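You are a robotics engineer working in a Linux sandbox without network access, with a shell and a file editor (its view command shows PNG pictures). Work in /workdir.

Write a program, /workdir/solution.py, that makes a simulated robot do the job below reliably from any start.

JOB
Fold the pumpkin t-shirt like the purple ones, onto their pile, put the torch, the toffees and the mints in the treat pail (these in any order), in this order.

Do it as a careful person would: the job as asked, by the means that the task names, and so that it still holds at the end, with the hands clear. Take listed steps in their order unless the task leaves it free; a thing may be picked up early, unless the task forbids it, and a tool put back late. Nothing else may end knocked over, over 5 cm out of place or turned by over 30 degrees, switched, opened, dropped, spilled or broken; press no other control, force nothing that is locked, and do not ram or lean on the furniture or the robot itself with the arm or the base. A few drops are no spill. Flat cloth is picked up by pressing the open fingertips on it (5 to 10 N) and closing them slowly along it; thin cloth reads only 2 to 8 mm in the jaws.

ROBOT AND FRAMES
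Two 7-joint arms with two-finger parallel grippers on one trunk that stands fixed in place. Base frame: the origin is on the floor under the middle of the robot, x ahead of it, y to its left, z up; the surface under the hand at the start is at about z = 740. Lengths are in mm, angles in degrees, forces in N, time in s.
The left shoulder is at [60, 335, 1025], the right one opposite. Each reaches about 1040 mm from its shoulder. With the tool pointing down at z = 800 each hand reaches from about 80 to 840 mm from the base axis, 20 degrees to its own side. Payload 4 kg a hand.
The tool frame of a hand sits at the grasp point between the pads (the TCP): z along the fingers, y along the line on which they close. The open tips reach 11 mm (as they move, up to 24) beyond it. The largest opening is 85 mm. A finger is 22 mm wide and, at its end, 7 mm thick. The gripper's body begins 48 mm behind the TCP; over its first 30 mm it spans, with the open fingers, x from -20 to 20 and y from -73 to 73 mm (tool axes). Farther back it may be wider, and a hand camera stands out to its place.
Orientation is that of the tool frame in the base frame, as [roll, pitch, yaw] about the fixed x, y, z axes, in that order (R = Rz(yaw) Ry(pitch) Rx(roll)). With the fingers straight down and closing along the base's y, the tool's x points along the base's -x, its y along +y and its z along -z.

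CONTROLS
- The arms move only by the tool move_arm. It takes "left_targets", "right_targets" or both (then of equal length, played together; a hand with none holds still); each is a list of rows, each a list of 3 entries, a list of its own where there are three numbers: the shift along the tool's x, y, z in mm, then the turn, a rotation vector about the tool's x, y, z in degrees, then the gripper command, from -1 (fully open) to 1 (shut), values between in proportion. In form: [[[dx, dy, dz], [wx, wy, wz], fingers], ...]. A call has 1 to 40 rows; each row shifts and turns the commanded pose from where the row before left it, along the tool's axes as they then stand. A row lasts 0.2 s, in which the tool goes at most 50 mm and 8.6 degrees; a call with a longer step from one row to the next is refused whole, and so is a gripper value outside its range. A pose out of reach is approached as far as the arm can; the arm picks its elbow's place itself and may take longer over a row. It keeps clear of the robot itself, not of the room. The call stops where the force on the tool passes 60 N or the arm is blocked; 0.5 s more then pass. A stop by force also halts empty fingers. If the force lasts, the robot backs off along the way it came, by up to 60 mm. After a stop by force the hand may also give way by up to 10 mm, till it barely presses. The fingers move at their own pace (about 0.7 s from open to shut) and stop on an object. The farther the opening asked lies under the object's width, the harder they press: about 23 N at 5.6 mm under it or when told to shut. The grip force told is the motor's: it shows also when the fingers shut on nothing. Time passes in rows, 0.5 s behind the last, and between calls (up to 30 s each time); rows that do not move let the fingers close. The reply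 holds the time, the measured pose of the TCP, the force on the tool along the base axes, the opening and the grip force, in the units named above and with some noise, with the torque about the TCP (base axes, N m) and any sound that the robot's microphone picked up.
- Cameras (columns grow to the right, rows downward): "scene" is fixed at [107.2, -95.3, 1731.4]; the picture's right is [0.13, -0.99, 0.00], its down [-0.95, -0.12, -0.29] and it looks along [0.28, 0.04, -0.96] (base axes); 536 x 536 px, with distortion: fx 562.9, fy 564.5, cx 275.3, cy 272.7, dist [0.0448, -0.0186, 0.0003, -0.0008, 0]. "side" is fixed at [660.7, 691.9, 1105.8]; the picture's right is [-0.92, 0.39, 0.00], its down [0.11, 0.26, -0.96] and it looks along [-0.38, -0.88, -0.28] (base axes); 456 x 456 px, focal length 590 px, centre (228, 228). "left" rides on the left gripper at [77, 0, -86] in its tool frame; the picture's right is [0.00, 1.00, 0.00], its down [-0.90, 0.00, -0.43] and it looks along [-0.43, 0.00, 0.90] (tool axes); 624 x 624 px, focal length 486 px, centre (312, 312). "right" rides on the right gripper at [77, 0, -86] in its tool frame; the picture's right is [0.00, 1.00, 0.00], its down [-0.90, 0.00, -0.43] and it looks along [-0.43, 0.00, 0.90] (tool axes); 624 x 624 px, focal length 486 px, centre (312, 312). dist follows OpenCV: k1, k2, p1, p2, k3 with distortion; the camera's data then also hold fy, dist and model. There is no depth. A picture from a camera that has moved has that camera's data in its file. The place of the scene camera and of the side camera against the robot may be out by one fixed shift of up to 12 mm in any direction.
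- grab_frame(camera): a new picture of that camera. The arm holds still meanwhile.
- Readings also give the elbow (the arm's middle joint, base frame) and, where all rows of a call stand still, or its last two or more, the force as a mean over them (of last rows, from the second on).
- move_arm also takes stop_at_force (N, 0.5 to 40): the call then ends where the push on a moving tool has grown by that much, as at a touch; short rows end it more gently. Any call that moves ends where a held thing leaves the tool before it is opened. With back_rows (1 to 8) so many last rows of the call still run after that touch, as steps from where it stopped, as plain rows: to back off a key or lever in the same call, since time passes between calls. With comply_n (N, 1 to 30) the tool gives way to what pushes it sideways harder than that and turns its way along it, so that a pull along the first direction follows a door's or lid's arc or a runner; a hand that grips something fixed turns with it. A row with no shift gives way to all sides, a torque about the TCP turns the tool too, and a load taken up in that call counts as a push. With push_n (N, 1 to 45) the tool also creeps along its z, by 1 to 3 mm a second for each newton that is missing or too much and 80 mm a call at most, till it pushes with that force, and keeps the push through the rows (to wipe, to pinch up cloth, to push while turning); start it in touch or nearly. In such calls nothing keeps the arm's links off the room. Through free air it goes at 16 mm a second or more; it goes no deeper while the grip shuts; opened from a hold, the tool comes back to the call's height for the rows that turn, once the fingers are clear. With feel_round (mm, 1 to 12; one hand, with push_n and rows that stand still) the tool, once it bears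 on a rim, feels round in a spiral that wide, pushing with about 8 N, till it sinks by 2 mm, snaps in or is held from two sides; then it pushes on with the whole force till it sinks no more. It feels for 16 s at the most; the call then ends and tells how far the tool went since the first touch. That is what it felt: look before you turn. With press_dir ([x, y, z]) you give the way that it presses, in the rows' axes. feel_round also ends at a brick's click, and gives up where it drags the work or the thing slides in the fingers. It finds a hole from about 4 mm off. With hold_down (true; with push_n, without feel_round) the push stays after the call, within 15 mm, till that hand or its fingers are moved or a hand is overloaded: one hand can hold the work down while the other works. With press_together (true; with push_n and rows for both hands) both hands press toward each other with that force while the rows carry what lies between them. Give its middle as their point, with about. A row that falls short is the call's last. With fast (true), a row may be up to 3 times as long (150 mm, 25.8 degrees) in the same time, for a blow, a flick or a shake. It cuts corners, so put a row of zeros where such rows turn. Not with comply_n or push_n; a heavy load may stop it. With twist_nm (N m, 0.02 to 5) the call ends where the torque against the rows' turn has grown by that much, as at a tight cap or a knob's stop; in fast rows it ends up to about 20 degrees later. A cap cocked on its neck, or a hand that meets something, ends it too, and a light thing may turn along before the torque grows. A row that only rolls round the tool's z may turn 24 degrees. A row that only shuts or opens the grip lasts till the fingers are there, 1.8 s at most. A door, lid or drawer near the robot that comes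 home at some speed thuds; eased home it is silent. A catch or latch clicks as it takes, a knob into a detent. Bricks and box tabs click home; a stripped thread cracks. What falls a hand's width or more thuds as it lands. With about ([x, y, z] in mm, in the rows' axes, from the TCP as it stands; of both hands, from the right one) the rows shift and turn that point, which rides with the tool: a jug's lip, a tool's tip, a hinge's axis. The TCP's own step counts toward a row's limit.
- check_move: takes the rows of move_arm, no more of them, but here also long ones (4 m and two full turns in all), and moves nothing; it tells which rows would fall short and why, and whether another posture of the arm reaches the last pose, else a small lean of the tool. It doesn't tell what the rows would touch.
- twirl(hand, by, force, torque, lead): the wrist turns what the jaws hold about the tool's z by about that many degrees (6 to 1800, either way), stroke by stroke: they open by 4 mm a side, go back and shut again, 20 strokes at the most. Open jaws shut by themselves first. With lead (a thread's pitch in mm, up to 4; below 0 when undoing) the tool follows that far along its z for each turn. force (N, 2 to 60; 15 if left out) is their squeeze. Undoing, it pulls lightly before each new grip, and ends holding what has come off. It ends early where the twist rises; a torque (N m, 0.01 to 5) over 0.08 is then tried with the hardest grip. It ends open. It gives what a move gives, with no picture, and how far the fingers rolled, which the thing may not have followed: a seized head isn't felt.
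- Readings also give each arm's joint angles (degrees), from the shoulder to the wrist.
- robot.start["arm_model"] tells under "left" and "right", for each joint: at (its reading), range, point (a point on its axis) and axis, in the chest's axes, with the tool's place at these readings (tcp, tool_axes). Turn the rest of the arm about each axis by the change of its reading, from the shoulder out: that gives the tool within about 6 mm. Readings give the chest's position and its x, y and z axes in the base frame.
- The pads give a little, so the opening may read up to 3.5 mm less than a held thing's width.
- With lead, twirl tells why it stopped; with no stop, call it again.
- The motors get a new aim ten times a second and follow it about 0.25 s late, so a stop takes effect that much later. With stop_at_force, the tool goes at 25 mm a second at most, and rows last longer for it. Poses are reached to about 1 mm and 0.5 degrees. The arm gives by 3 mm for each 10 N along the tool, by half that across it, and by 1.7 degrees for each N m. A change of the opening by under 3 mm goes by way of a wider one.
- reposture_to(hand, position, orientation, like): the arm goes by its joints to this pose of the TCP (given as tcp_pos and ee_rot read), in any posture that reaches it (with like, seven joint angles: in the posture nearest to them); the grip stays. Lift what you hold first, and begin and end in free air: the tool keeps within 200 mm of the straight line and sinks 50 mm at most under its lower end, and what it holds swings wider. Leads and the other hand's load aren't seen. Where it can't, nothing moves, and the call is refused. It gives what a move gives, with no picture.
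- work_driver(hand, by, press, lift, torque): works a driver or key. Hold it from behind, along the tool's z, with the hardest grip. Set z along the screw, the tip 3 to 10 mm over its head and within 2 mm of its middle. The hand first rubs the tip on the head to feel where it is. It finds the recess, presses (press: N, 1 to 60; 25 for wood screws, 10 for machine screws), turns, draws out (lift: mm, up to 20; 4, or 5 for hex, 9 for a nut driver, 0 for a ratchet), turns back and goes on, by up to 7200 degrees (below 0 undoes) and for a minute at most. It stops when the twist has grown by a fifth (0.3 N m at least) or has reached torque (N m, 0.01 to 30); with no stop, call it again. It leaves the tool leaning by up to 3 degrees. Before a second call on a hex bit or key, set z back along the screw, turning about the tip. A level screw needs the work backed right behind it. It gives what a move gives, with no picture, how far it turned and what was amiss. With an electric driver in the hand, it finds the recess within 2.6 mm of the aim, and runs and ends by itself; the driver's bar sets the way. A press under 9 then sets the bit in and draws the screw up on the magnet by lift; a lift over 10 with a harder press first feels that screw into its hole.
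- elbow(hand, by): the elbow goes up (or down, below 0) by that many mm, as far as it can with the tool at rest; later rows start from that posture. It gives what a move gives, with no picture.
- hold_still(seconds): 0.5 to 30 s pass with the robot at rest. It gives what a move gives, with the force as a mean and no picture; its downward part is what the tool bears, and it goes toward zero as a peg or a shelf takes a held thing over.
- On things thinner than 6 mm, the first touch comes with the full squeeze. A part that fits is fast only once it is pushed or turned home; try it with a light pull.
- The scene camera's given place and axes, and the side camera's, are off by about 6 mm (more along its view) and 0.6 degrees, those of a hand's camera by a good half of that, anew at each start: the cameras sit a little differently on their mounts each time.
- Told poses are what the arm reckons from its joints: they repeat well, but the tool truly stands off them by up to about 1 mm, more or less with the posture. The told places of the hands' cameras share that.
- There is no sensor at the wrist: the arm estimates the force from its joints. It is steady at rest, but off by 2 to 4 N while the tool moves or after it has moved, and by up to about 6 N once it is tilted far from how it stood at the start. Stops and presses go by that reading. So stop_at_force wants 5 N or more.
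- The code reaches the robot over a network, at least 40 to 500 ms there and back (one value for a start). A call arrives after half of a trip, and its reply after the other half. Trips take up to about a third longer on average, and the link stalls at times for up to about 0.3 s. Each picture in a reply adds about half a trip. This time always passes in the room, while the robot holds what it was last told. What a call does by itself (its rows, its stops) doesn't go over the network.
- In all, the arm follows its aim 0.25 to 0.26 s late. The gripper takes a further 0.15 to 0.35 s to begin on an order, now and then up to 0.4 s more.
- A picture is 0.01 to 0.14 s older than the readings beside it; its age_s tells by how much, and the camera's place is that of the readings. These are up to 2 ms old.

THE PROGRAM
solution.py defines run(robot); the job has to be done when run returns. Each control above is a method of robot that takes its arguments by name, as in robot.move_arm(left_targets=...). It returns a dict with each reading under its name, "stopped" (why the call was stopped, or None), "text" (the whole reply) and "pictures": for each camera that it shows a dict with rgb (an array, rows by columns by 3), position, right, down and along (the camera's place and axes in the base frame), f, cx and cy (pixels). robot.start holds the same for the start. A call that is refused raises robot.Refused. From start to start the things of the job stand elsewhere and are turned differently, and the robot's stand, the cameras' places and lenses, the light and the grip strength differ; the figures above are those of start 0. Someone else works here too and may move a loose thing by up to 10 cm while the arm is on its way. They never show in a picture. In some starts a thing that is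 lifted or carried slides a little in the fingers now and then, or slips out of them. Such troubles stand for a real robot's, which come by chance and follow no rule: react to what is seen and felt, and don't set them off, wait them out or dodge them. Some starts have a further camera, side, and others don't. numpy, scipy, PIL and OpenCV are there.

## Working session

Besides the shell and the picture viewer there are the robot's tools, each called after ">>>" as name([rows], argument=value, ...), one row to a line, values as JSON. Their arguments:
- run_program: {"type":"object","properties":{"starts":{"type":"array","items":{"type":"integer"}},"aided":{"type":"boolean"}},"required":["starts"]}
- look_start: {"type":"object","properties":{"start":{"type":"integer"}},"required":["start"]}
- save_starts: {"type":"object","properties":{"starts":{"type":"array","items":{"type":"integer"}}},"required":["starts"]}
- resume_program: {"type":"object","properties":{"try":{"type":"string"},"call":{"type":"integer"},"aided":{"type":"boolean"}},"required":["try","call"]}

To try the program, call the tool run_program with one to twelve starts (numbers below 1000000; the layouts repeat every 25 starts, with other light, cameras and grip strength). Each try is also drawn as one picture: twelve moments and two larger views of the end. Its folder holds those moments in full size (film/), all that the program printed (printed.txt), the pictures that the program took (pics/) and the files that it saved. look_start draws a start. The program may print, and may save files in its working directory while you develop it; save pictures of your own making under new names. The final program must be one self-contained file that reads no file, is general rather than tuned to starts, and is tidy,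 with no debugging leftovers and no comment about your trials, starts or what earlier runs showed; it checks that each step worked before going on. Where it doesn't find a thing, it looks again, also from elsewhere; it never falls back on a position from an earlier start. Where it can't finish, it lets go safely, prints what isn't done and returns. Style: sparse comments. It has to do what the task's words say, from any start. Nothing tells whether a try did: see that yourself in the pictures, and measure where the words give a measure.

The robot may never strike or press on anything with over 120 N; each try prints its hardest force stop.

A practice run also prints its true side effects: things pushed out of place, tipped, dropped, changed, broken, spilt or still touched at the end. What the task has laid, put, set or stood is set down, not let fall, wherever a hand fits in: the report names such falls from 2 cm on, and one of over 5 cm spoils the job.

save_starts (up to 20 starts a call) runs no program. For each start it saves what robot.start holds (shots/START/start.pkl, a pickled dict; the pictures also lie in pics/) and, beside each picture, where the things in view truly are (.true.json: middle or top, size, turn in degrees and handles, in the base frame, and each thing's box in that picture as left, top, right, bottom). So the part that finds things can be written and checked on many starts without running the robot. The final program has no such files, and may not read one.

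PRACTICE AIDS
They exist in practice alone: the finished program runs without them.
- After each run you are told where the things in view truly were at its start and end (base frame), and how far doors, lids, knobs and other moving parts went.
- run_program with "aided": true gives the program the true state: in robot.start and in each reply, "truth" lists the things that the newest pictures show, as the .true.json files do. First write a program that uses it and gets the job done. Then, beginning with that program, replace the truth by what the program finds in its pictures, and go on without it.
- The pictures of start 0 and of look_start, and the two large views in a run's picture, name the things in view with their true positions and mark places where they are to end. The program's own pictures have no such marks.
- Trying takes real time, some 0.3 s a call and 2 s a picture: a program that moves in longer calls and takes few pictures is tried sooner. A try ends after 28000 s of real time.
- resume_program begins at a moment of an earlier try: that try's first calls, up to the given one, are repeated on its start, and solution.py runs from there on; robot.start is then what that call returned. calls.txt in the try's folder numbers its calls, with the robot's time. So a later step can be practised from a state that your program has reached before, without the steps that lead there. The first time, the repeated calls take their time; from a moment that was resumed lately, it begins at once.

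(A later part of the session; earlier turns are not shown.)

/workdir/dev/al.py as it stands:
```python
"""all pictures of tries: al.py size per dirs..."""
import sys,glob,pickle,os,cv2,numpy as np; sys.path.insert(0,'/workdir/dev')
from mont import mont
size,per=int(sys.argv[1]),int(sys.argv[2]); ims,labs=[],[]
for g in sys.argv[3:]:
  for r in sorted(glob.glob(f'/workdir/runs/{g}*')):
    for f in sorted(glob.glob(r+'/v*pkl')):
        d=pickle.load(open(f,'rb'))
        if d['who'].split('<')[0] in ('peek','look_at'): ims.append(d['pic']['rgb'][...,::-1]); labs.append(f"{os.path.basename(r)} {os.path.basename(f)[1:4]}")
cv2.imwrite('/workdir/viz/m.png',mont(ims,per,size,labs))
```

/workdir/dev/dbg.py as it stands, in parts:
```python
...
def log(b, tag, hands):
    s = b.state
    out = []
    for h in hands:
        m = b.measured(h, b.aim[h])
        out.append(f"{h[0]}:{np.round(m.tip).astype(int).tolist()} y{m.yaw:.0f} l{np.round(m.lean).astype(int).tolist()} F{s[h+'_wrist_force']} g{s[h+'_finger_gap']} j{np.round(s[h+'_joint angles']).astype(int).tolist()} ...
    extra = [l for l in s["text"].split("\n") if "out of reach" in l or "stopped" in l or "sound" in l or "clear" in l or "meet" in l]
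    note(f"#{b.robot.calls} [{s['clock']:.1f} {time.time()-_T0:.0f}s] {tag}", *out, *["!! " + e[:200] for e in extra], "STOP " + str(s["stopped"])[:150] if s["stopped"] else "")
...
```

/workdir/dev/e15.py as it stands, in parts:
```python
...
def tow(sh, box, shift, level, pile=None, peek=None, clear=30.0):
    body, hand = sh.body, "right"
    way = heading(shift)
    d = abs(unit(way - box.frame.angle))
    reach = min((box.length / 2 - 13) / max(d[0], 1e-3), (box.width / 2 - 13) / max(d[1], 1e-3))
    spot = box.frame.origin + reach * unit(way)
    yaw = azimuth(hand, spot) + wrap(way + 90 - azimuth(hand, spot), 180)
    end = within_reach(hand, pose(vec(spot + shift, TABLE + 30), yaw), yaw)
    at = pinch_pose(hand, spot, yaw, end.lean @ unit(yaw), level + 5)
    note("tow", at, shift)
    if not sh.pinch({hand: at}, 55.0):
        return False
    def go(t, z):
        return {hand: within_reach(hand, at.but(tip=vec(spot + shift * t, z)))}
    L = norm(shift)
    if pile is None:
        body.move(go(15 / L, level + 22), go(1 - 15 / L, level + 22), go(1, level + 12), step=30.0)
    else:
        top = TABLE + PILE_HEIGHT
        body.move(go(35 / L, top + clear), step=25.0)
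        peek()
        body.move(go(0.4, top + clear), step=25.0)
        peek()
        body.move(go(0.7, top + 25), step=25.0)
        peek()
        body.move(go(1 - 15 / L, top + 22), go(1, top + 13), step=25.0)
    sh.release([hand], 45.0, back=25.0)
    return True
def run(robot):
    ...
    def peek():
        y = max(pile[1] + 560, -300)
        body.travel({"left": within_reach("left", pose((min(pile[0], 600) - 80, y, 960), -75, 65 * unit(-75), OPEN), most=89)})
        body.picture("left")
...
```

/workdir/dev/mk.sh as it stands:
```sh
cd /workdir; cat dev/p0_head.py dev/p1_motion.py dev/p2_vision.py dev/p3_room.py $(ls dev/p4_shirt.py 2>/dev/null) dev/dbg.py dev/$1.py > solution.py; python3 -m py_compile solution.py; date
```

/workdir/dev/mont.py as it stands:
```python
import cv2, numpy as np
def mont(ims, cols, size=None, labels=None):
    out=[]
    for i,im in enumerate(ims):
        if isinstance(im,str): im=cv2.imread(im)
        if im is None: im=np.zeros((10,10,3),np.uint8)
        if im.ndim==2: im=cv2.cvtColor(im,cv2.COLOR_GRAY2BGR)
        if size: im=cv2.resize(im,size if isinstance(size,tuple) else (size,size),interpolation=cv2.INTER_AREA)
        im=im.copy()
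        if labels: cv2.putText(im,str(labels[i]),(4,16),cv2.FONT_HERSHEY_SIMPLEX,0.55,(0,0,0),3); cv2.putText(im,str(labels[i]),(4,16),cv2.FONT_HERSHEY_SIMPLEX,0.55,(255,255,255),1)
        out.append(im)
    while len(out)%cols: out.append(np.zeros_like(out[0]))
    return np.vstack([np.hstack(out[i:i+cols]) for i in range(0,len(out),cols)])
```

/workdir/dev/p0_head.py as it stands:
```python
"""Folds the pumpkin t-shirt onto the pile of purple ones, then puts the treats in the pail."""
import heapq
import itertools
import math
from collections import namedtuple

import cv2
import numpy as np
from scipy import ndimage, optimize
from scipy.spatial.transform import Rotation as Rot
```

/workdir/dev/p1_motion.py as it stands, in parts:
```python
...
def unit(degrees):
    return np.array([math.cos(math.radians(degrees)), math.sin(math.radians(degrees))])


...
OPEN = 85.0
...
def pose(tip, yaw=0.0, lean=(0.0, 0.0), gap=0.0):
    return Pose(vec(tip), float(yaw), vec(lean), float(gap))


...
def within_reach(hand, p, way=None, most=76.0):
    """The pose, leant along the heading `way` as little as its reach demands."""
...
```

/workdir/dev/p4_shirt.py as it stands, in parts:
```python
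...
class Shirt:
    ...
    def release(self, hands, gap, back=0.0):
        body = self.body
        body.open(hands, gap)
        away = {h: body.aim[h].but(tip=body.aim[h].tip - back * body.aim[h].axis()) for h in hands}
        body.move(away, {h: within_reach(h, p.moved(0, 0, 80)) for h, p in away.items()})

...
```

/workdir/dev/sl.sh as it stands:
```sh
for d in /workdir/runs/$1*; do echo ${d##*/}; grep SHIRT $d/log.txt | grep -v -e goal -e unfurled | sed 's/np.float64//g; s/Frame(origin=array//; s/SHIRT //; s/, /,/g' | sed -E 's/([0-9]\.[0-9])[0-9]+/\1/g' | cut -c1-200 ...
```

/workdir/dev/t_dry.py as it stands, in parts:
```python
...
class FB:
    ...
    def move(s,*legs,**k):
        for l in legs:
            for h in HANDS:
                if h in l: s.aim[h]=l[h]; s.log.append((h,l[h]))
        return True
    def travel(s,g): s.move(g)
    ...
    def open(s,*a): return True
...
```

View /workdir/viz/m.png

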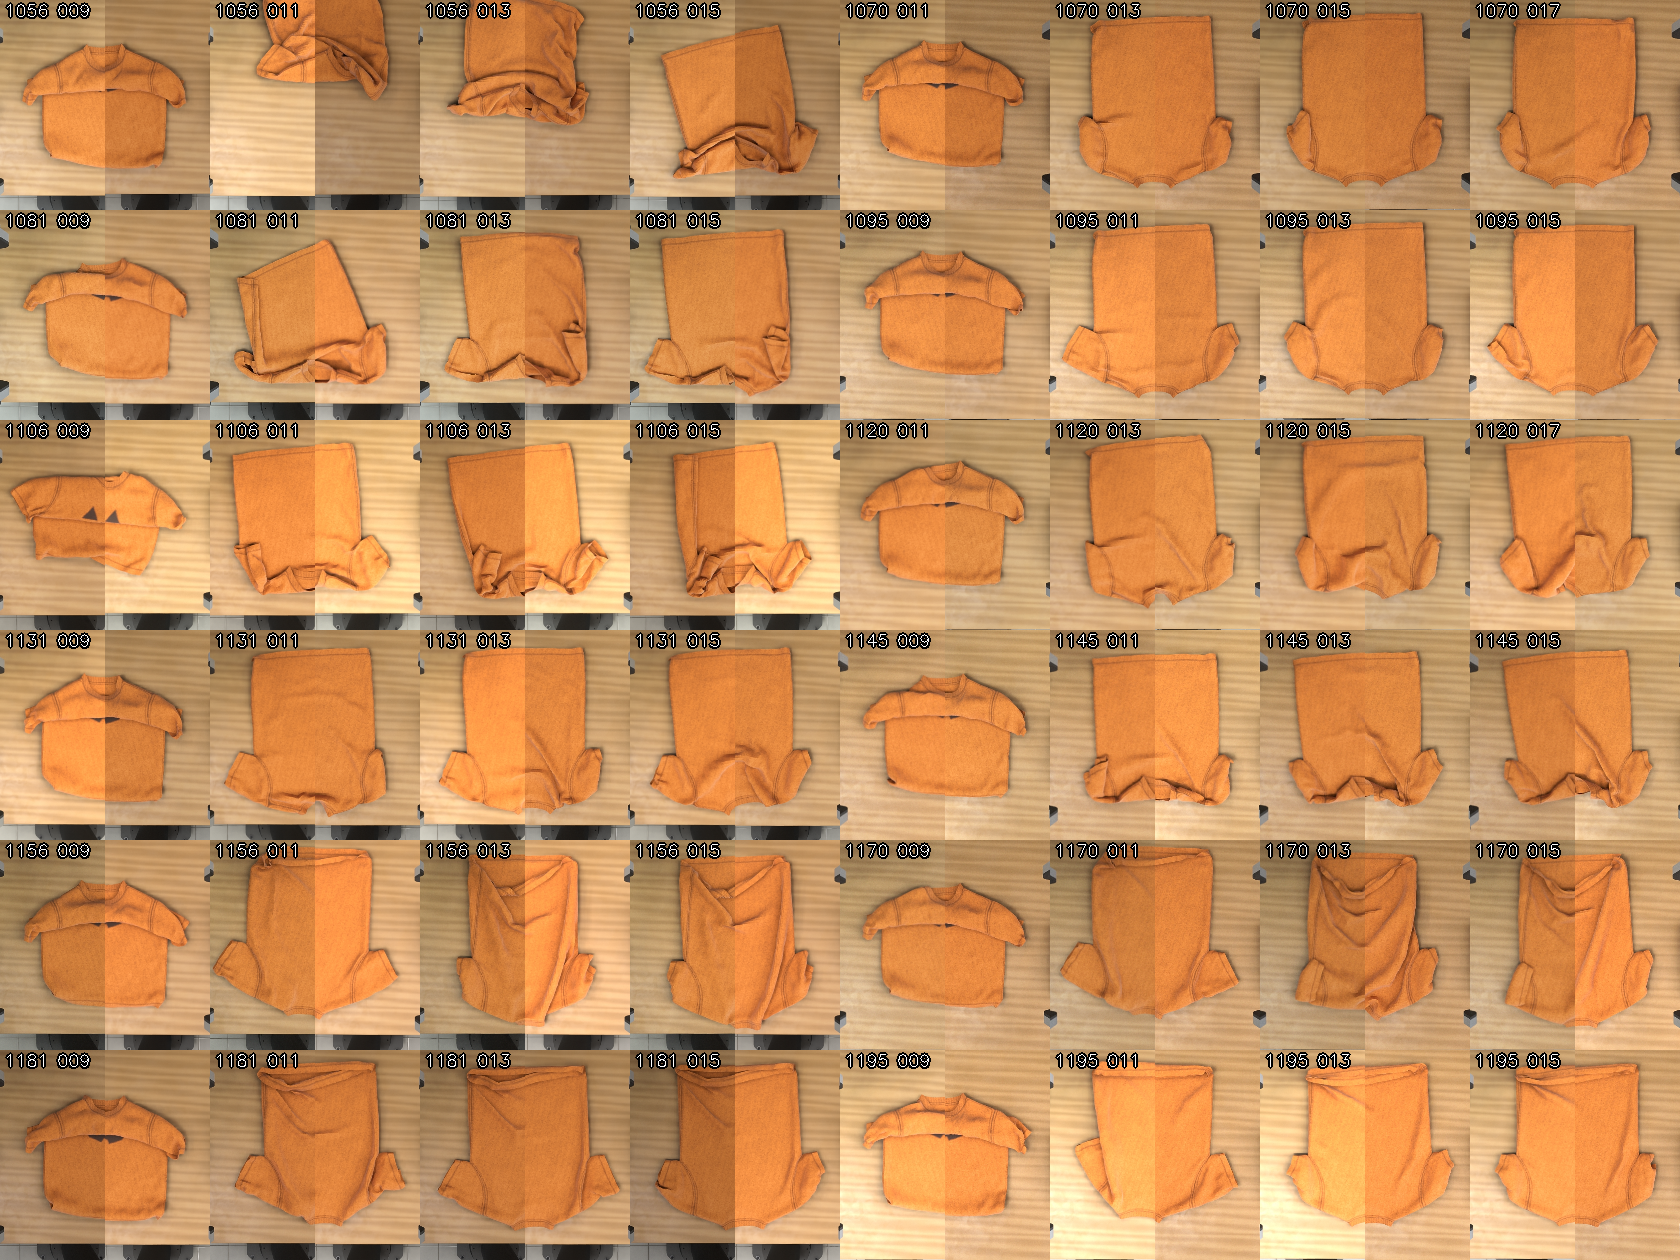

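```bash
cd /workdir; python3 dev/cl.py 022 400 "(1095,1156,1170,1181)" "(0,1)" 2; grep -e "lay" runs/022_start1056/log.txt | head -6 | sed 's/ j\[[^]]*\]//g' | cut -c1-330; grep -e "lay" runs/022_start1156/log.txt | head -5 | sed 's/ j\[[^]]*\]//g' | cut -c1-230; sh dev/sl.sh 022 | grep -v -e V0 -e V2 -e V3 | cut -c1-170 | tail -24
```

```text
#39 [89.3 307s] travel<pinch<lay l:[653,190,910] y-75 l[6,-24] F[-1.2,-2.0,3.4] g35.5 r:[664,-63,911] y75 l[6,24] F[-0.9,2.2,0.6] g35.5 
#40 [92.9 340s] pinch<lay l:[654,188,748] y-75 l[6,-25] F[-5.8,-3.1,14.2] g1.5 r:[664,-62,747] y75 l[6,24] F[-2.7,3.5,8.2] g2.0 
#41 [95.9 377s] lay l:[873,185,1159] y-105 l[40,-20] F[-0.3,-1.1,0.3] g0.0 r:[873,-68,1160] y105 l[45,20] F[-1.3,3.5,-0.4] g2.0 
#42 [98.3 407s] lay SHORT l:[666,186,944] y-96 l[20,-20] F[-2.3,0.7,2.7] g0.0 r:[665,-69,946] y97 l[20,20] F[-0.1,0.9,-0.7] g2.0 !! stopped in row 8 (left hand): the held thing left the tool; the commanded pose is now the measured one STOP stopped in row 8 (left hand): the held thing left the tool; the commanded pose is now the 
#43 [100.2 424s] open<release<lay l:[666,185,946] y-96 l[20,-20] F[-3.5,-0.7,3.7] g30.0 r:[666,-69,948] y97 l[20,20] F[-1.5,1.3,-0.5] g30.0 
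#44 [102.2 432s] release<lay l:[666,185,1026] y-96 l[20,-20] F[-2.1,-3.7,1.0] g30.0 r:[666,-69,1028] y97 l[20,20] F[1.9,0.0,2.0] g30.0 
#40 [105.5 318s] travel<pinch<lay_by_hem l:[418,173,910] y-85 l[2,-25] F[0.6,2.1,0.6] g35.6 r:[400,-66,910] y86 l[2,25] F[0.1,-2.9,1.0] g35.6 
#41 [109.2 347s] pinch<lay_by_hem l:[424,172,748] y-85 l[4,-25] F[4.4,2.7,16.6] g3.1 r:[403,-64,746] y86 l[3,25] F[0.9,-4.1,11.2] g2.8 
#42 [113.2 388s] lay_by_hem l:[301,180,1204] y-85 l[20,-20] F[0.2,3.4,1.3] g2.8 r:[300,-58,1204] y85 l[20,20] F[0.7,-0.2,-0.2] g2.8 
#43 [118.0 438s] lay_by_hem l:[767,181,753] y-85 l[0,-20] F[-1.1,1.8,0.6] g3.1 r:[767,-56,752] y85 l[3,20] F[-1.5,-1.0,3.1] g2.8 
#44 [120.2 460s] open<release<lay_by_hem l:[768,182,752] y-85 l[0,-20] F[0.2,1.2,0.6] g30.0 r:[767,-57,753] y85 l[3,20] F[-2.5,-1.1,0.9] g29.7 
022_start1095
laid V1 ([332.6,-55.5]),angle=1.7) 2.1 area 146030 printed 0 s -2.0 444.0 sides [[154,238,216,156,156,148],[-167,-203,-212,-163,-163,-160]]
laid V1 ([338.3,-57.2]),angle=1.1) 2.3 area 142753 printed 0 s -3.0 444.0 sides [[161,193,209,156,157,155],[-173,-195,-200,-162,-160,-158]]
laid V1 ([336.2,-49. ]),angle=-0.3) 1.9 area 143556 printed 7 s 0.0 444.0 sides [[157,208,198,156,160,157],[-167,-200,-211,-159,-158,-157]]
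022_start1106
022_start1120
022_start1131
022_start1145
022_start1156
laid V4 ([387.6,182.6]),angle=-16.8) 4.9 area 144064 printed 0 s -3.0 466.0 sides [[160,156,106,124,141,108],[-171,-239,-292,-258,-187,-162]]
laid V4 ([339.3, 59.4]),angle=1.0) 8.2 area 123629 printed 0 s 0.0 450.0 sides [[129,164,176,139,141,141],[-111,-168,-169,-139,-141,-144]]
laid V4 ([329.2, 42.5]),angle=3.2) 6.4 area 130490 printed 0 s -0.0 454.0 sides [[120,175,186,142,143,142],[-116,-179,-189,-148,-149,-150]]
022_start1170
laid V4 ([359.1, -9.7]),angle=-7.1) 5.3 area 140931 printed 0 s 1.0 453.0 sides [[151,212,185,147,160,145],[-134,-225,-225,-159,-155,-147]]
laid V4 ([351.5,-30. ]),angle=-3.2) 7.5 area 121492 printed 0 s -0.0 434.0 sides [[158,150,129,137,139,136],[-154,-195,-206,-150,-142,-138]]
laid V4 ([329.1,-58. ]),angle=1.5) 5.7 area 130985 printed 0 s -1.0 448.0 sides [[145,177,152,142,143,136],[-142,-185,-202,-152,-149,-144]]
022_start1181
laid V5 ([365. , 34.4]),angle=3.2) 6.8 area 129683 printed 0 s -0.0 429.0 sides [[115,206,213,150,150,157],[-116,-210,-189,-151,-152,-150]]
laid V5 ([358.1, 41.8]),angle=2.4) 3.5 area 138557 printed 0 s -1.0 426.0 sides [[148,236,216,154,156,155],[-148,-227,-203,-156,-155,-154]]
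laid V5 ([358. , 38.6]),angle=2.9) 2.9 area 138716 printed 0 s -1.0 436.0 sides [[154,209,213,156,154,153],[-151,-193,-211,-157,-158,-156]]
022_start1195
laid V5 ([ 384. ,-108.5]),angle=9.4) 4.6 area 106387 printed 0 s -8.0 430.0 sides [[52,196,222,234,167,161],[-163,-155,-110,-124,-139,-14]]
laid V5 ([356.5,-68.2]),angle=2.0) 8.3 area 100979 printed 0 s -0.0 419.0 sides [[136,189,212,157,154,158],[-145,-197,-215,-159,-158,-159]]
laid V5 ([356.9,-55.3]),angle=0.5) 2.5 area 134499 printed 0 s -1.0 421.0 sides [[148,183,208,156,155,156],[-151,-197,-205,-159,-160,-162]]
```

View /workdir/viz/m.png

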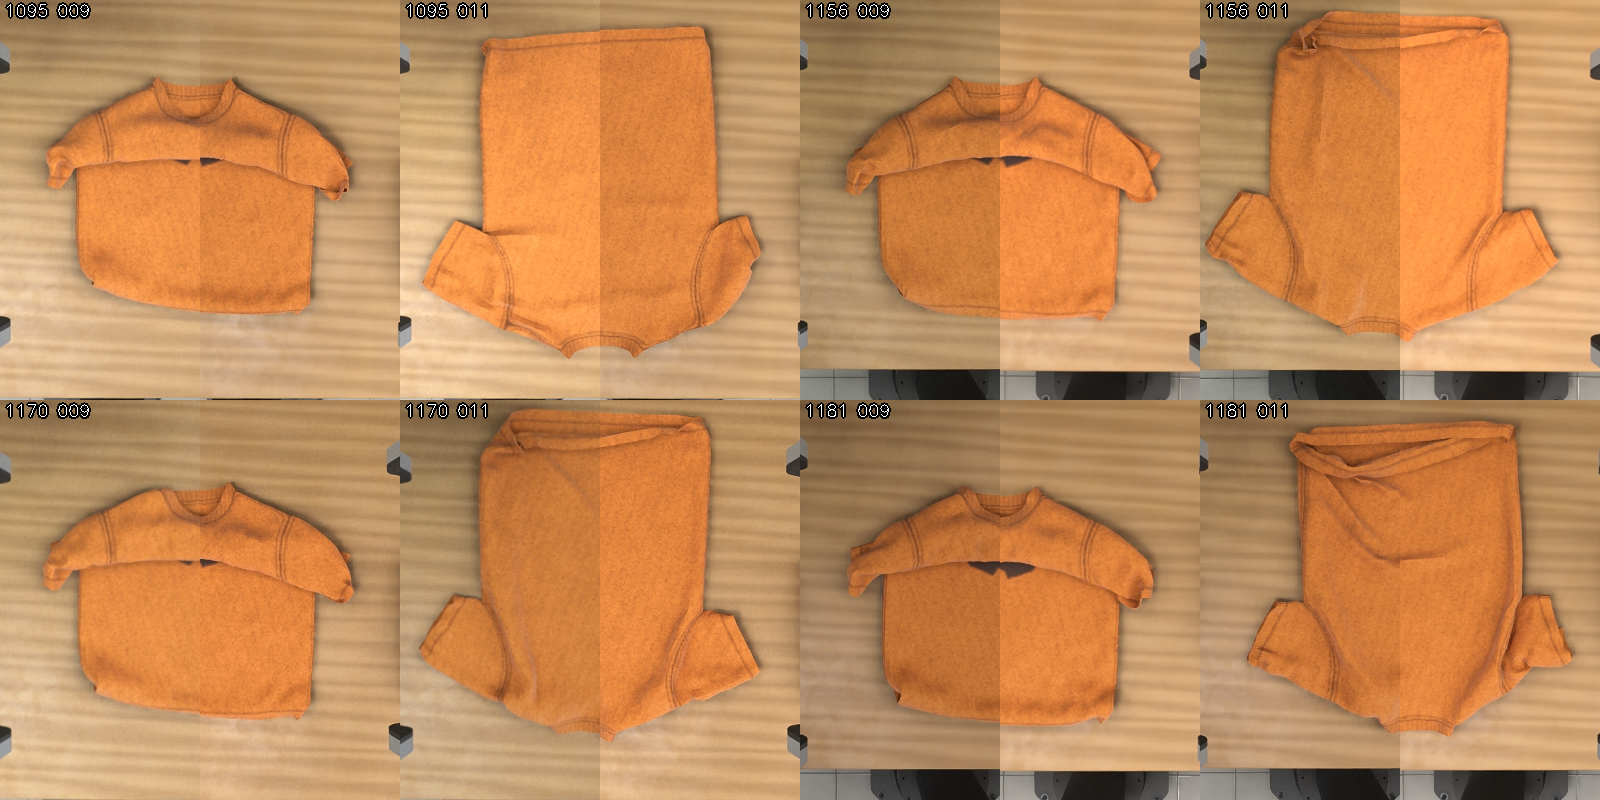

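```bash
cd /workdir/dev; python3 - <<'E'
s=open('e15.py').read()
a=s.index("        body.move(go(35 / L, top + clear)"); b=s.index("    sh.release([hand], 45.0")
s=s[:a]+'''        body.move(go(15 / L, level + 22), go(1 - 300 / L, level + 22), go(1 - 200 / L, top + 80), step=25.0)
        peek()
        body.move(go(1 - 110 / L, top + 80), step=20.0)
        peek()
        body.move(go(1 - 55 / L, top + 60), step=20.0)
        peek()
        body.move(go(1 - 15 / L, top + 25), go(1, top + 13), step=20.0)
'''+s[b:]
s=s.replace('''        y = max(pile[1] + 560, -300)
        body.travel({"left": within_reach("left", pose((min(pile[0], 600) - 80, y, 960), -75, 65 * unit(-75), OPEN), most=89)})''','''        body.travel({"left": within_reach("left", pose((pile[0] + 190, -290, 900), -115, 75 * unit(-105), OPEN), most=89)})''')
open('e15.py','w').write(s)
E
sh mk.sh e15
```

```text
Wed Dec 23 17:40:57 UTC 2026
```

>>> resume_program(try="018_start886", call=117, aided=true)

```text
start 886: the program crashed; ended at 292 s after 28 calls; force stops 0; side effects: none; picture: runs/023_start886/film.png
truly, at the start (base frame, mm): pumpkin t-shirt middle [474.0, -386.0, 775.0], its own corners (two of the hem, then the upper outer ends) [[428.0, -389.0, 743.0], [468.0, -398.0, 741.0], [515.0, -461.0, 741.0], [460.0, -283.0, 741.0]], the middle of its top edge [528.0, -375.0, 747.0], 21% lying open; torch middle [362.0, 15.0, 782.0], turned -15.0 degrees; treat pail top [441.0, -157.0, 744.0], turned 89.0 degrees; toffees middle [521.0, -9.0, 755.0], turned 25.0 degrees; mints middle [280.0, -99.0, 752.0], turned 177.0 degrees; treat pail middle [441.0, -157.0, 790.0], turned 89.0 degrees; folded t-shirt middle [455.0, -735.0, 771.0], turned -89.0 degrees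; folded t-shirt middle [465.0, -731.0, 750.0], turned -91.0 degrees
truly, at the end (base frame, mm): pumpkin t-shirt middle [446.0, -740.0, 796.0], its own corners (two of the hem, then the upper outer ends) [[525.0, -717.0, 788.0], [521.0, -784.0, 790.0], [464.0, -712.0, 807.0], [470.0, -706.0, 790.0]], the middle of its top edge [559.0, -751.0, 783.0], 26% lying open; torch middle [586.0, 261.0, 782.0], turned -23.0 degrees; treat pail top [442.0, 318.0, 744.0], turned 93.0 degrees; folded t-shirt middle [455.0, -735.0, 771.0], turned -89.0 degrees; folded t-shirt middle [465.0, -731.0, 750.0], turned -91.0 degrees
Traceback (most recent call last):
  File "solution.py", line 1260, in run
    c = sh.look_at(goal.origin, TABLE + PILE_HEIGHT + 15); b2 = box_of(c.outline)
  File "solution.py", line 983, in look_at
    self.room.use("right")
    ~~~~~~~~~~~~~^^^^^^^^^
  File "solution.py", line 538, in use
    self.body.rise([other], OVERHEAD)
    ~~~~~~~~~~~~~~^^^^^^^^^^^^^^^^^^^
  File "solution.py", line 252, in rise
    self.move({h: within_reach(h, p.but(tip=vec(p.tip[:2], z))) for h, p in low.items()})
                  ~~~~~~~~~~~~^^^^^^^^^^^^^^^^^^^^^^^^^^^^^^^^^
  File "solution.py", line 138, in within_reach
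    raise Failed(f"the {hand} hand cannot reach {np.round(p.tip)}")
<run_path>.Failed: the left hand cannot reach [ 645. -290.  910.]
```

```bash
cd /workdir; python3 dev/al.py 400 3 023; grep -e SHIRT runs/023*/log.txt | cut -c1-220
```

```text
SHIRT Box(frame=Frame(origin=array([648.5, -48.3]), angle=4.332313537597656), length=np.float64(230.89896545287934), width=np.float64(184.426072422018), fill=np.float64(0.8997086665850347))
SHIRT staged Box(frame=Frame(origin=array([436.6, -47.7]), angle=3.982520580291748), length=np.float64(230.81471678477584), width=np.float64(183.8398147907438), fill=np.float64(0.8908763948737225)) [455.  -48.3]
```

View /workdir/viz/m.png

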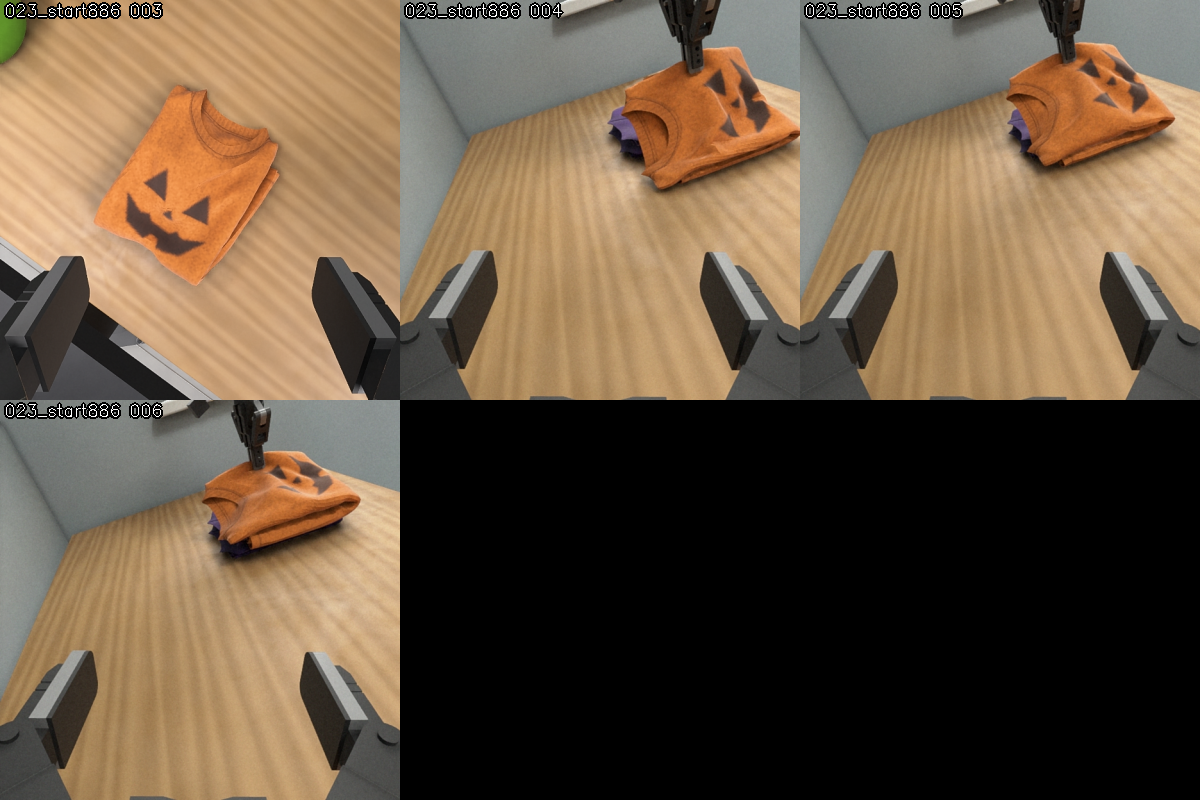

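```bash
cd /workdir; python3 - <<'E'
import glob,re,collections
C=collections.defaultdict(collections.Counter)
for r in sorted(glob.glob('runs/01[89]_*')+glob.glob('runs/022_*')):
    L=[l for l in open(r+'/log.txt') if l.startswith('#') and ' pic ' not in l]
    for i,l in enumerate(L):
        m=re.match(r'#\d+ \[.*?\] pinch<(\w+)',l)
        if not m: continue
        g=dict(re.findall(r' ([lr]):.*? g([\d.]+)',l))
        later=[]
        for n in L[i+1:i+6]:
            if 'open<' in n: break
            later.append(dict(re.findall(r' ([lr]):.*? g([\d.]+)',n)))
        for h,v in g.items():
            lost=any(float(x.get(h,9))<0.9 for x in later)
            C[m.group(1)][(round(float(v)*2)/2,'LOST' if lost else ('retry' if not later else ''))]+=1
            if lost: print(r,m.group(1),h,v,[x.get(h) for x in later])
for k,c in C.items(): print(k,' '.join(f'{a}{b}:{n}' for (a,b),n in sorted(c.items())))
E
grep -l "left the tool" runs/01[89]*/log.txt runs/022*/log.txt | tr '\n' ' '; grep -h "left the tool" runs/01[89]*/log.txt runs/022*/log.txt | cut -c1-50
```

```text
runs/022_start1056 lay l 1.5 ['0.0', '0.0']
runs/022_start1056 lay r 2.0 ['1.5', '0.0']
unfurl 2.0:13 2.5:19 3.0:4 3.5:8 4.0:9 4.5:8 5.0:9 7.0:1 20.5:1
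lay 1.0retry:1 1.5:2 1.5LOST:1 2.0:36 2.0LOST:1 2.0retry:1 2.5:27 3.0:18 3.5:4 4.0:3 4.5:2 5.0:1
fold_side 1.5:1 2.0:5 2.5:18 3.0:31 3.5:9 4.0:20 4.5:9 5.0:2 5.5:1
fold_half 0.0retry:9 1.5:2 1.5retry:2 2.0:4 2.0retry:1 2.5:3 2.5retry:1 3.0:7 3.0retry:1 3.5:1
carry 0.0retry:2 1.5:1 2.5:1 3.5:1 4.0:3 4.5:1 4.5retry:1 5.0:4 5.5:6 5.5retry:1 6.0:1 6.5:1 7.0:2 8.0:1
fold_hem 0.0retry:1 1.5:5 2.0:6 2.5:6 2.5retry:1 3.0:6
lay_by_hem 1.5:2 2.0:5 2.5:4 3.0:8 3.5:3 4.0:1 5.0:1
runs/018_start866/log.txt runs/022_start1056/log.txt #102 [231.8 1257s] pinch<fold_half SHORT l:[356,14
#42 [98.3 407s] lay SHORT l:[666,186,944] y-96 l[2
#51 [121.2 618s] lay SHORT l:[560,185,838] y-92 l[
```

```bash
cd /workdir/dev; ls; cat mk.sh; cat p0_head.py; cat p1_motion.py
```

```text
al.py
cl.py
dbg.py
dry.py
e1.py
e10.py
e11.py
e12.py
e13.py
e14.py
e15.py
e16.py
e2.py
e3.py
e4.py
e5.py
e6.py
e7.py
e8.py
e9.py
ecommon.py
glog.py
lib0.py
mk.sh
mont.py
old_p1.py
old_p4a.py
ortho.py
p0_head.py
p1_motion.py
p2_vision.py
p3_room.py
p4_shirt.py
pk.py
rows.py
sheet.py
sl.sh
t_cal.py
t_col.py
t_dry.py
t_find.py
t_fit.py
t_heap.py
t_plan.py
t_rim.py
t_sh.py
view.py
cd /workdir; cat dev/p0_head.py dev/p1_motion.py dev/p2_vision.py dev/p3_room.py $(ls dev/p4_shirt.py 2>/dev/null) dev/dbg.py dev/$1.py > solution.py; python3 -m py_compile solution.py; date
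"""Folds the pumpkin t-shirt onto the pile of purple ones, then puts the treats in the pail."""
import heapq
import itertools
import math
from collections import namedtuple

import cv2
import numpy as np
from scipy import ndimage, optimize
from scipy.spatial.transform import Rotation as Rot

# ---------------------------------------------------------------- geometry

TABLE = 740.0
UP = np.array([0.0, 0.0, 1.0])


class Failed(Exception):
    pass


def vec(*parts):
    return np.hstack(parts).astype(float)


def unit(degrees):
    return np.array([math.cos(math.radians(degrees)), math.sin(math.radians(degrees))])


def heading(v):
    return math.degrees(math.atan2(v[1], v[0]))


def wrap(angle, period=360.0):
    return (angle + period / 2) % period - period / 2


def norm(v):
    return float(np.linalg.norm(v))


def furthest(points, angle):
    if not len(points):
        raise Failed("the shirt does not lie as expected")
    return points[np.argmax(points @ unit(angle))]


def off_segment(point, a, b):
    t = np.clip((point - a) @ (b - a) / max((b - a) @ (b - a), 1e-9), 0, 1)
    return norm(a + t * (b - a) - point)


class Frame(namedtuple("Frame", "origin angle")):
    def axes(self):
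        return np.array([unit(self.angle), unit(self.angle + 90)])

    def local(self, points):
        return (np.asarray(points, float) - self.origin) @ self.axes().T

    def world(self, *point):
        return self.origin + vec(*point) @ self.axes()


# ---------------------------------------------------------------- arms

HANDS = ("left", "right")
SIDE = {"left": 1, "right": -1}
SHOULDER = {"left": np.array([60.0, 335.0, 1025.0]), "right": np.array([60.0, -335.0, 1025.0])}
UPPER_ARM, FOREARM, WRIST, TIP = 421.0, 314.0, 310.0, 24.0
CAMERA, CAMERA_TILT = np.array([77.0, 0.0, -86.0]), 25.5
OPEN = 85.0


def tip_reach(gap):
    """How far the fingertips stand beyond the TCP at this opening."""
    return math.sqrt(56.7 ** 2 - (gap / 2 - 5.5) ** 2) - 32.0


class Pose(namedtuple("Pose", "tip yaw lean gap")):
    """Place of the shut fingertips, heading of the camera side, lean of the fingers, opening."""

    def rot(self):
        tilt = Rot.from_rotvec([self.lean[1], -self.lean[0], 0.0], degrees=True)
        return tilt * Rot.from_euler("xz", [180.0, self.yaw], degrees=True)

    def axis(self):
        c, s = unit(norm(self.lean))
        return vec(s * unit(heading(self.lean)), -c)

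    def tcp(self):
        return self.tip - TIP * self.axis()

    def but(self, **changes):
        return self._replace(**changes)

    def moved(self, *shift):
        return self._replace(tip=self.tip + vec(*shift))

    def opened(self, gap):
        """The same place for the fingertips at another opening."""
        return self._replace(tip=self.tip + (TIP - tip_reach(gap)) * self.axis(), gap=gap)

    def toward(self, other, t):
        return Pose(*(a + (b - a) * t for a, b in zip(self, other)))

    def distance(self, other):
        return norm(self.tip - other.tip) + abs(self.yaw - other.yaw) + norm(self.lean - other.lean)


def pose(tip, yaw=0.0, lean=(0.0, 0.0), gap=0.0):
    return Pose(vec(tip), float(yaw), vec(lean), float(gap))


def azimuth(hand, point):
    return heading(np.asarray(point)[:2] - SHOULDER[hand][:2])


def reaches(hand, p):
    """Whether the arm gets there with the elbow up and some room to its limits."""
    arm = p.tip - (TIP + WRIST) * p.axis() - SHOULDER[hand]
    d = norm(arm)
    if not 268.0 < d < 712.0 or abs(p.yaw - azimuth(hand, p.tip)) > 155.0:
        return False
    along = arm / d
    above = UP - along * along[2]
    a = (UPPER_ARM ** 2 - FOREARM ** 2 + d * d) / (2 * d)
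    elbow = along * a + above / norm(above) * math.sqrt(UPPER_ARM ** 2 - a * a)
    return (arm - elbow) @ p.axis() > FOREARM * math.cos(math.radians(107.0))


def within_reach(hand, p, way=None, most=76.0):
    """The pose, leant along the heading `way` as little as its reach demands."""
    way = unit(azimuth(hand, p.tip) if way is None else way)
    for extra in sorted(np.arange(-40.0, 76.0, 2.5), key=abs):
        leant = p.but(lean=p.lean + way * extra)
        if norm(leant.lean) <= most and reaches(hand, leant):
            return leant
    raise Failed(f"the {hand} hand cannot reach {np.round(p.tip)}")


def look_pose(hand, target, height, yaw=None, tilt=0.0, above=9.0):
    """Puts the camera `height` over the table with the target `above` degrees over the picture's middle."""
    ray = vec(math.sin(math.radians(above - CAMERA_TILT)), 0, math.cos(math.radians(above - CAMERA_TILT)))
    way = azimuth(hand, target)
    yaw = way if yaw is None else yaw
    for extra in sorted(np.arange(-30.0, 50.0, 2.0), key=abs):
        p = pose((0, 0, 0), yaw, unit(yaw) * (CAMERA_TILT + tilt) + unit(way) * extra, OPEN)
        sight = p.rot().apply(ray)
        camera = vec(target[:2], TABLE) + sight * height / sight[2]
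        p = p.but(tip=camera - p.tcp() - p.rot().apply(CAMERA))
        if reaches(hand, p):
            return p
    raise Failed(f"the {hand} hand cannot look at {np.round(target)}")


class Body:
    """The two arms, moved through absolute poses, and the cameras."""

    def __init__(self, robot):
        self.robot = robot
        self.state = robot.start
        self.tips = {hand: [] for hand in HANDS}
        self.aim = {}
        for hand in HANDS:
            yaw = azimuth(hand, self.state[hand + "_tcp_pos"]) - SIDE[hand] * self.state[hand + "_joint angles"][6]
            self.aim[hand] = self.measured(hand, pose((0, 0, 0), yaw, gap=min(self.gap(hand), OPEN)))

    def gap(self, hand):
        return self.state[hand + "_finger_gap"]

    def measured(self, hand, like):
        rot = Rot.from_euler("xyz", self.state[hand + "_ee_rot"], degrees=True)
        axis = rot.apply(UP)
        lean = unit(heading(axis)) * math.degrees(math.acos(np.clip(-axis[2], -1, 1)))
        upright = Rot.from_rotvec([-lean[1], lean[0], 0.0], degrees=True) * rot
        yaw = like.yaw + wrap(heading(upright.apply([1.0, 0.0, 0.0])) - like.yaw)
        return pose(vec(self.state[hand + "_tcp_pos"]) + TIP * axis, yaw, lean, like.gap)

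    def paths(self, legs, step):
        """Each leg maps hands to poses; "rows" gives its least duration."""
        now = {h: self.aim[h] for h in HANDS if any(h in leg for leg in legs)}
        paths = {h: [] for h in now}
        for leg in legs:
            rows = leg.get("rows", 1)
            for h, a in now.items():
                b = leg.get(h, a)
                turn = math.hypot(b.yaw - a.yaw, norm(b.lean - a.lean))
                turn = max(turn, math.degrees((a.rot().inv() * b.rot()).magnitude()))
                rows = max(rows, math.ceil(turn / 7.4), math.ceil(norm(b.tcp() - a.tcp()) / step))
            for h, a in now.items():
                now[h] = leg.get(h, a)
                paths[h] += [a.toward(now[h], k / rows) for k in range(1, rows + 1)]
        return paths

    def rows(self, hand, path):
        rows, a = [], self.aim[hand]
        for b in path:
            back = a.rot().inv()
            rows.append([back.apply(b.tcp() - a.tcp()).tolist(), (back * b.rot()).as_rotvec(degrees=True).tolist(),
                         float(np.clip(1 - 2 * b.gap / OPEN, -1, 1))])
            a = b
        return rows

    def move(self, *legs, step=46.0, **options):
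        """Returns whether the hands got to the end of their legs."""
        paths = self.paths(legs, step)
        for first in range(0, len(next(iter(paths.values()))), 40):
            part = {h: path[first:first + 40] for h, path in paths.items()}
            self.state = self.robot.move_arm(**{h + "_targets": self.rows(h, p) for h, p in part.items()}, **options)
            arrived = not self.state["stopped"]
            for h, path in part.items():
                actual = self.measured(h, path[-1])
                short = actual.distance(path[-1]) > 14.0
                if self.state["stopped"]:
                    actual = actual.but(gap=min(path, key=actual.distance).gap)
                exact = not (short or self.state["stopped"] or "out of reach" in self.state["text"])
                self.aim[h] = path[-1] if exact else actual
                arrived = arrived and not short
            if not arrived:
                return False
        return True

    def settle(self, hand, p):
        """Goes to the pose by the joints, with the elbow up and out."""
        turn = -SIDE[hand] * azimuth(hand, p.tip)
        like = [turn - 45.0, 45.0, -55.0, 85.0, 30.0, 70.0, -turn - SIDE[hand] * p.yaw - 10.0]
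        try:
            self.state = self.robot.reposture_to(hand=hand, position=p.tcp().tolist(), like=like,
                                                 orientation=p.rot().as_euler("xyz", degrees=True).tolist())
        except self.robot.Refused:
            return
        self.aim[hand] = self.measured(hand, p.but(gap=self.aim[hand].gap))

    def travel(self, goals):
        """Moves through free air; an arm that is badly bent or does not get there goes by its joints."""
        for hand, p in goals.items():
            q, now = self.state[hand + "_joint angles"], self.aim[hand]
            bent = q[1] < 4.0 or q[0] < -80.0 and now.distance(p) > 150 or q[2] > 0.0 or abs(q[4]) > 125.0
            if (bent or abs(now.yaw - p.yaw) > 185.0) and min(now.tip[2], p.tip[2]) > TABLE + 150:
                self.settle(hand, p)
        if not self.move(goals):
            for hand, p in goals.items():
                if self.aim[hand].distance(p) > 14.0:
                    self.rise([hand], TABLE + 230)
                    self.settle(hand, within_reach(hand, p.moved(0, 0, max(0.0, TABLE + 230 - p.tip[2]))))
                    if not self.move({hand: p}):
                        raise Failed(f"the {hand} hand does not get to {np.round(p.tip)}")

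    def rise(self, hands, z):
        low = {h: self.aim[h] for h in hands if self.aim[h].tip[2] < z - 2}
        if low:
            self.move({h: within_reach(h, p.but(tip=vec(p.tip[:2], z))) for h, p in low.items()})

    def open(self, hands, gap):
        """Opens the fingers on the spot; says whether they got there."""
        here = {h: self.aim[h].but(gap=gap) for h in hands}
        for _ in range(3):
            self.move(here, {**here, "rows": 2})
            if all(self.gap(h) > gap - 2.0 for h in hands):
                return True
        return False

    def picture(self, camera):
        pic = self.robot.grab_frame(camera=camera)["pictures"][camera]
        pic = {**pic, "hand": camera in HANDS}
        if camera not in HANDS:
            return pic
        if self.gap(camera) > OPEN - 1 and len(self.tips[camera]) < 7:
            self.tips[camera] += fingertips(pic)
        return remounted(pic, np.median(self.tips[camera], 0)) if self.tips[camera] else pic
```

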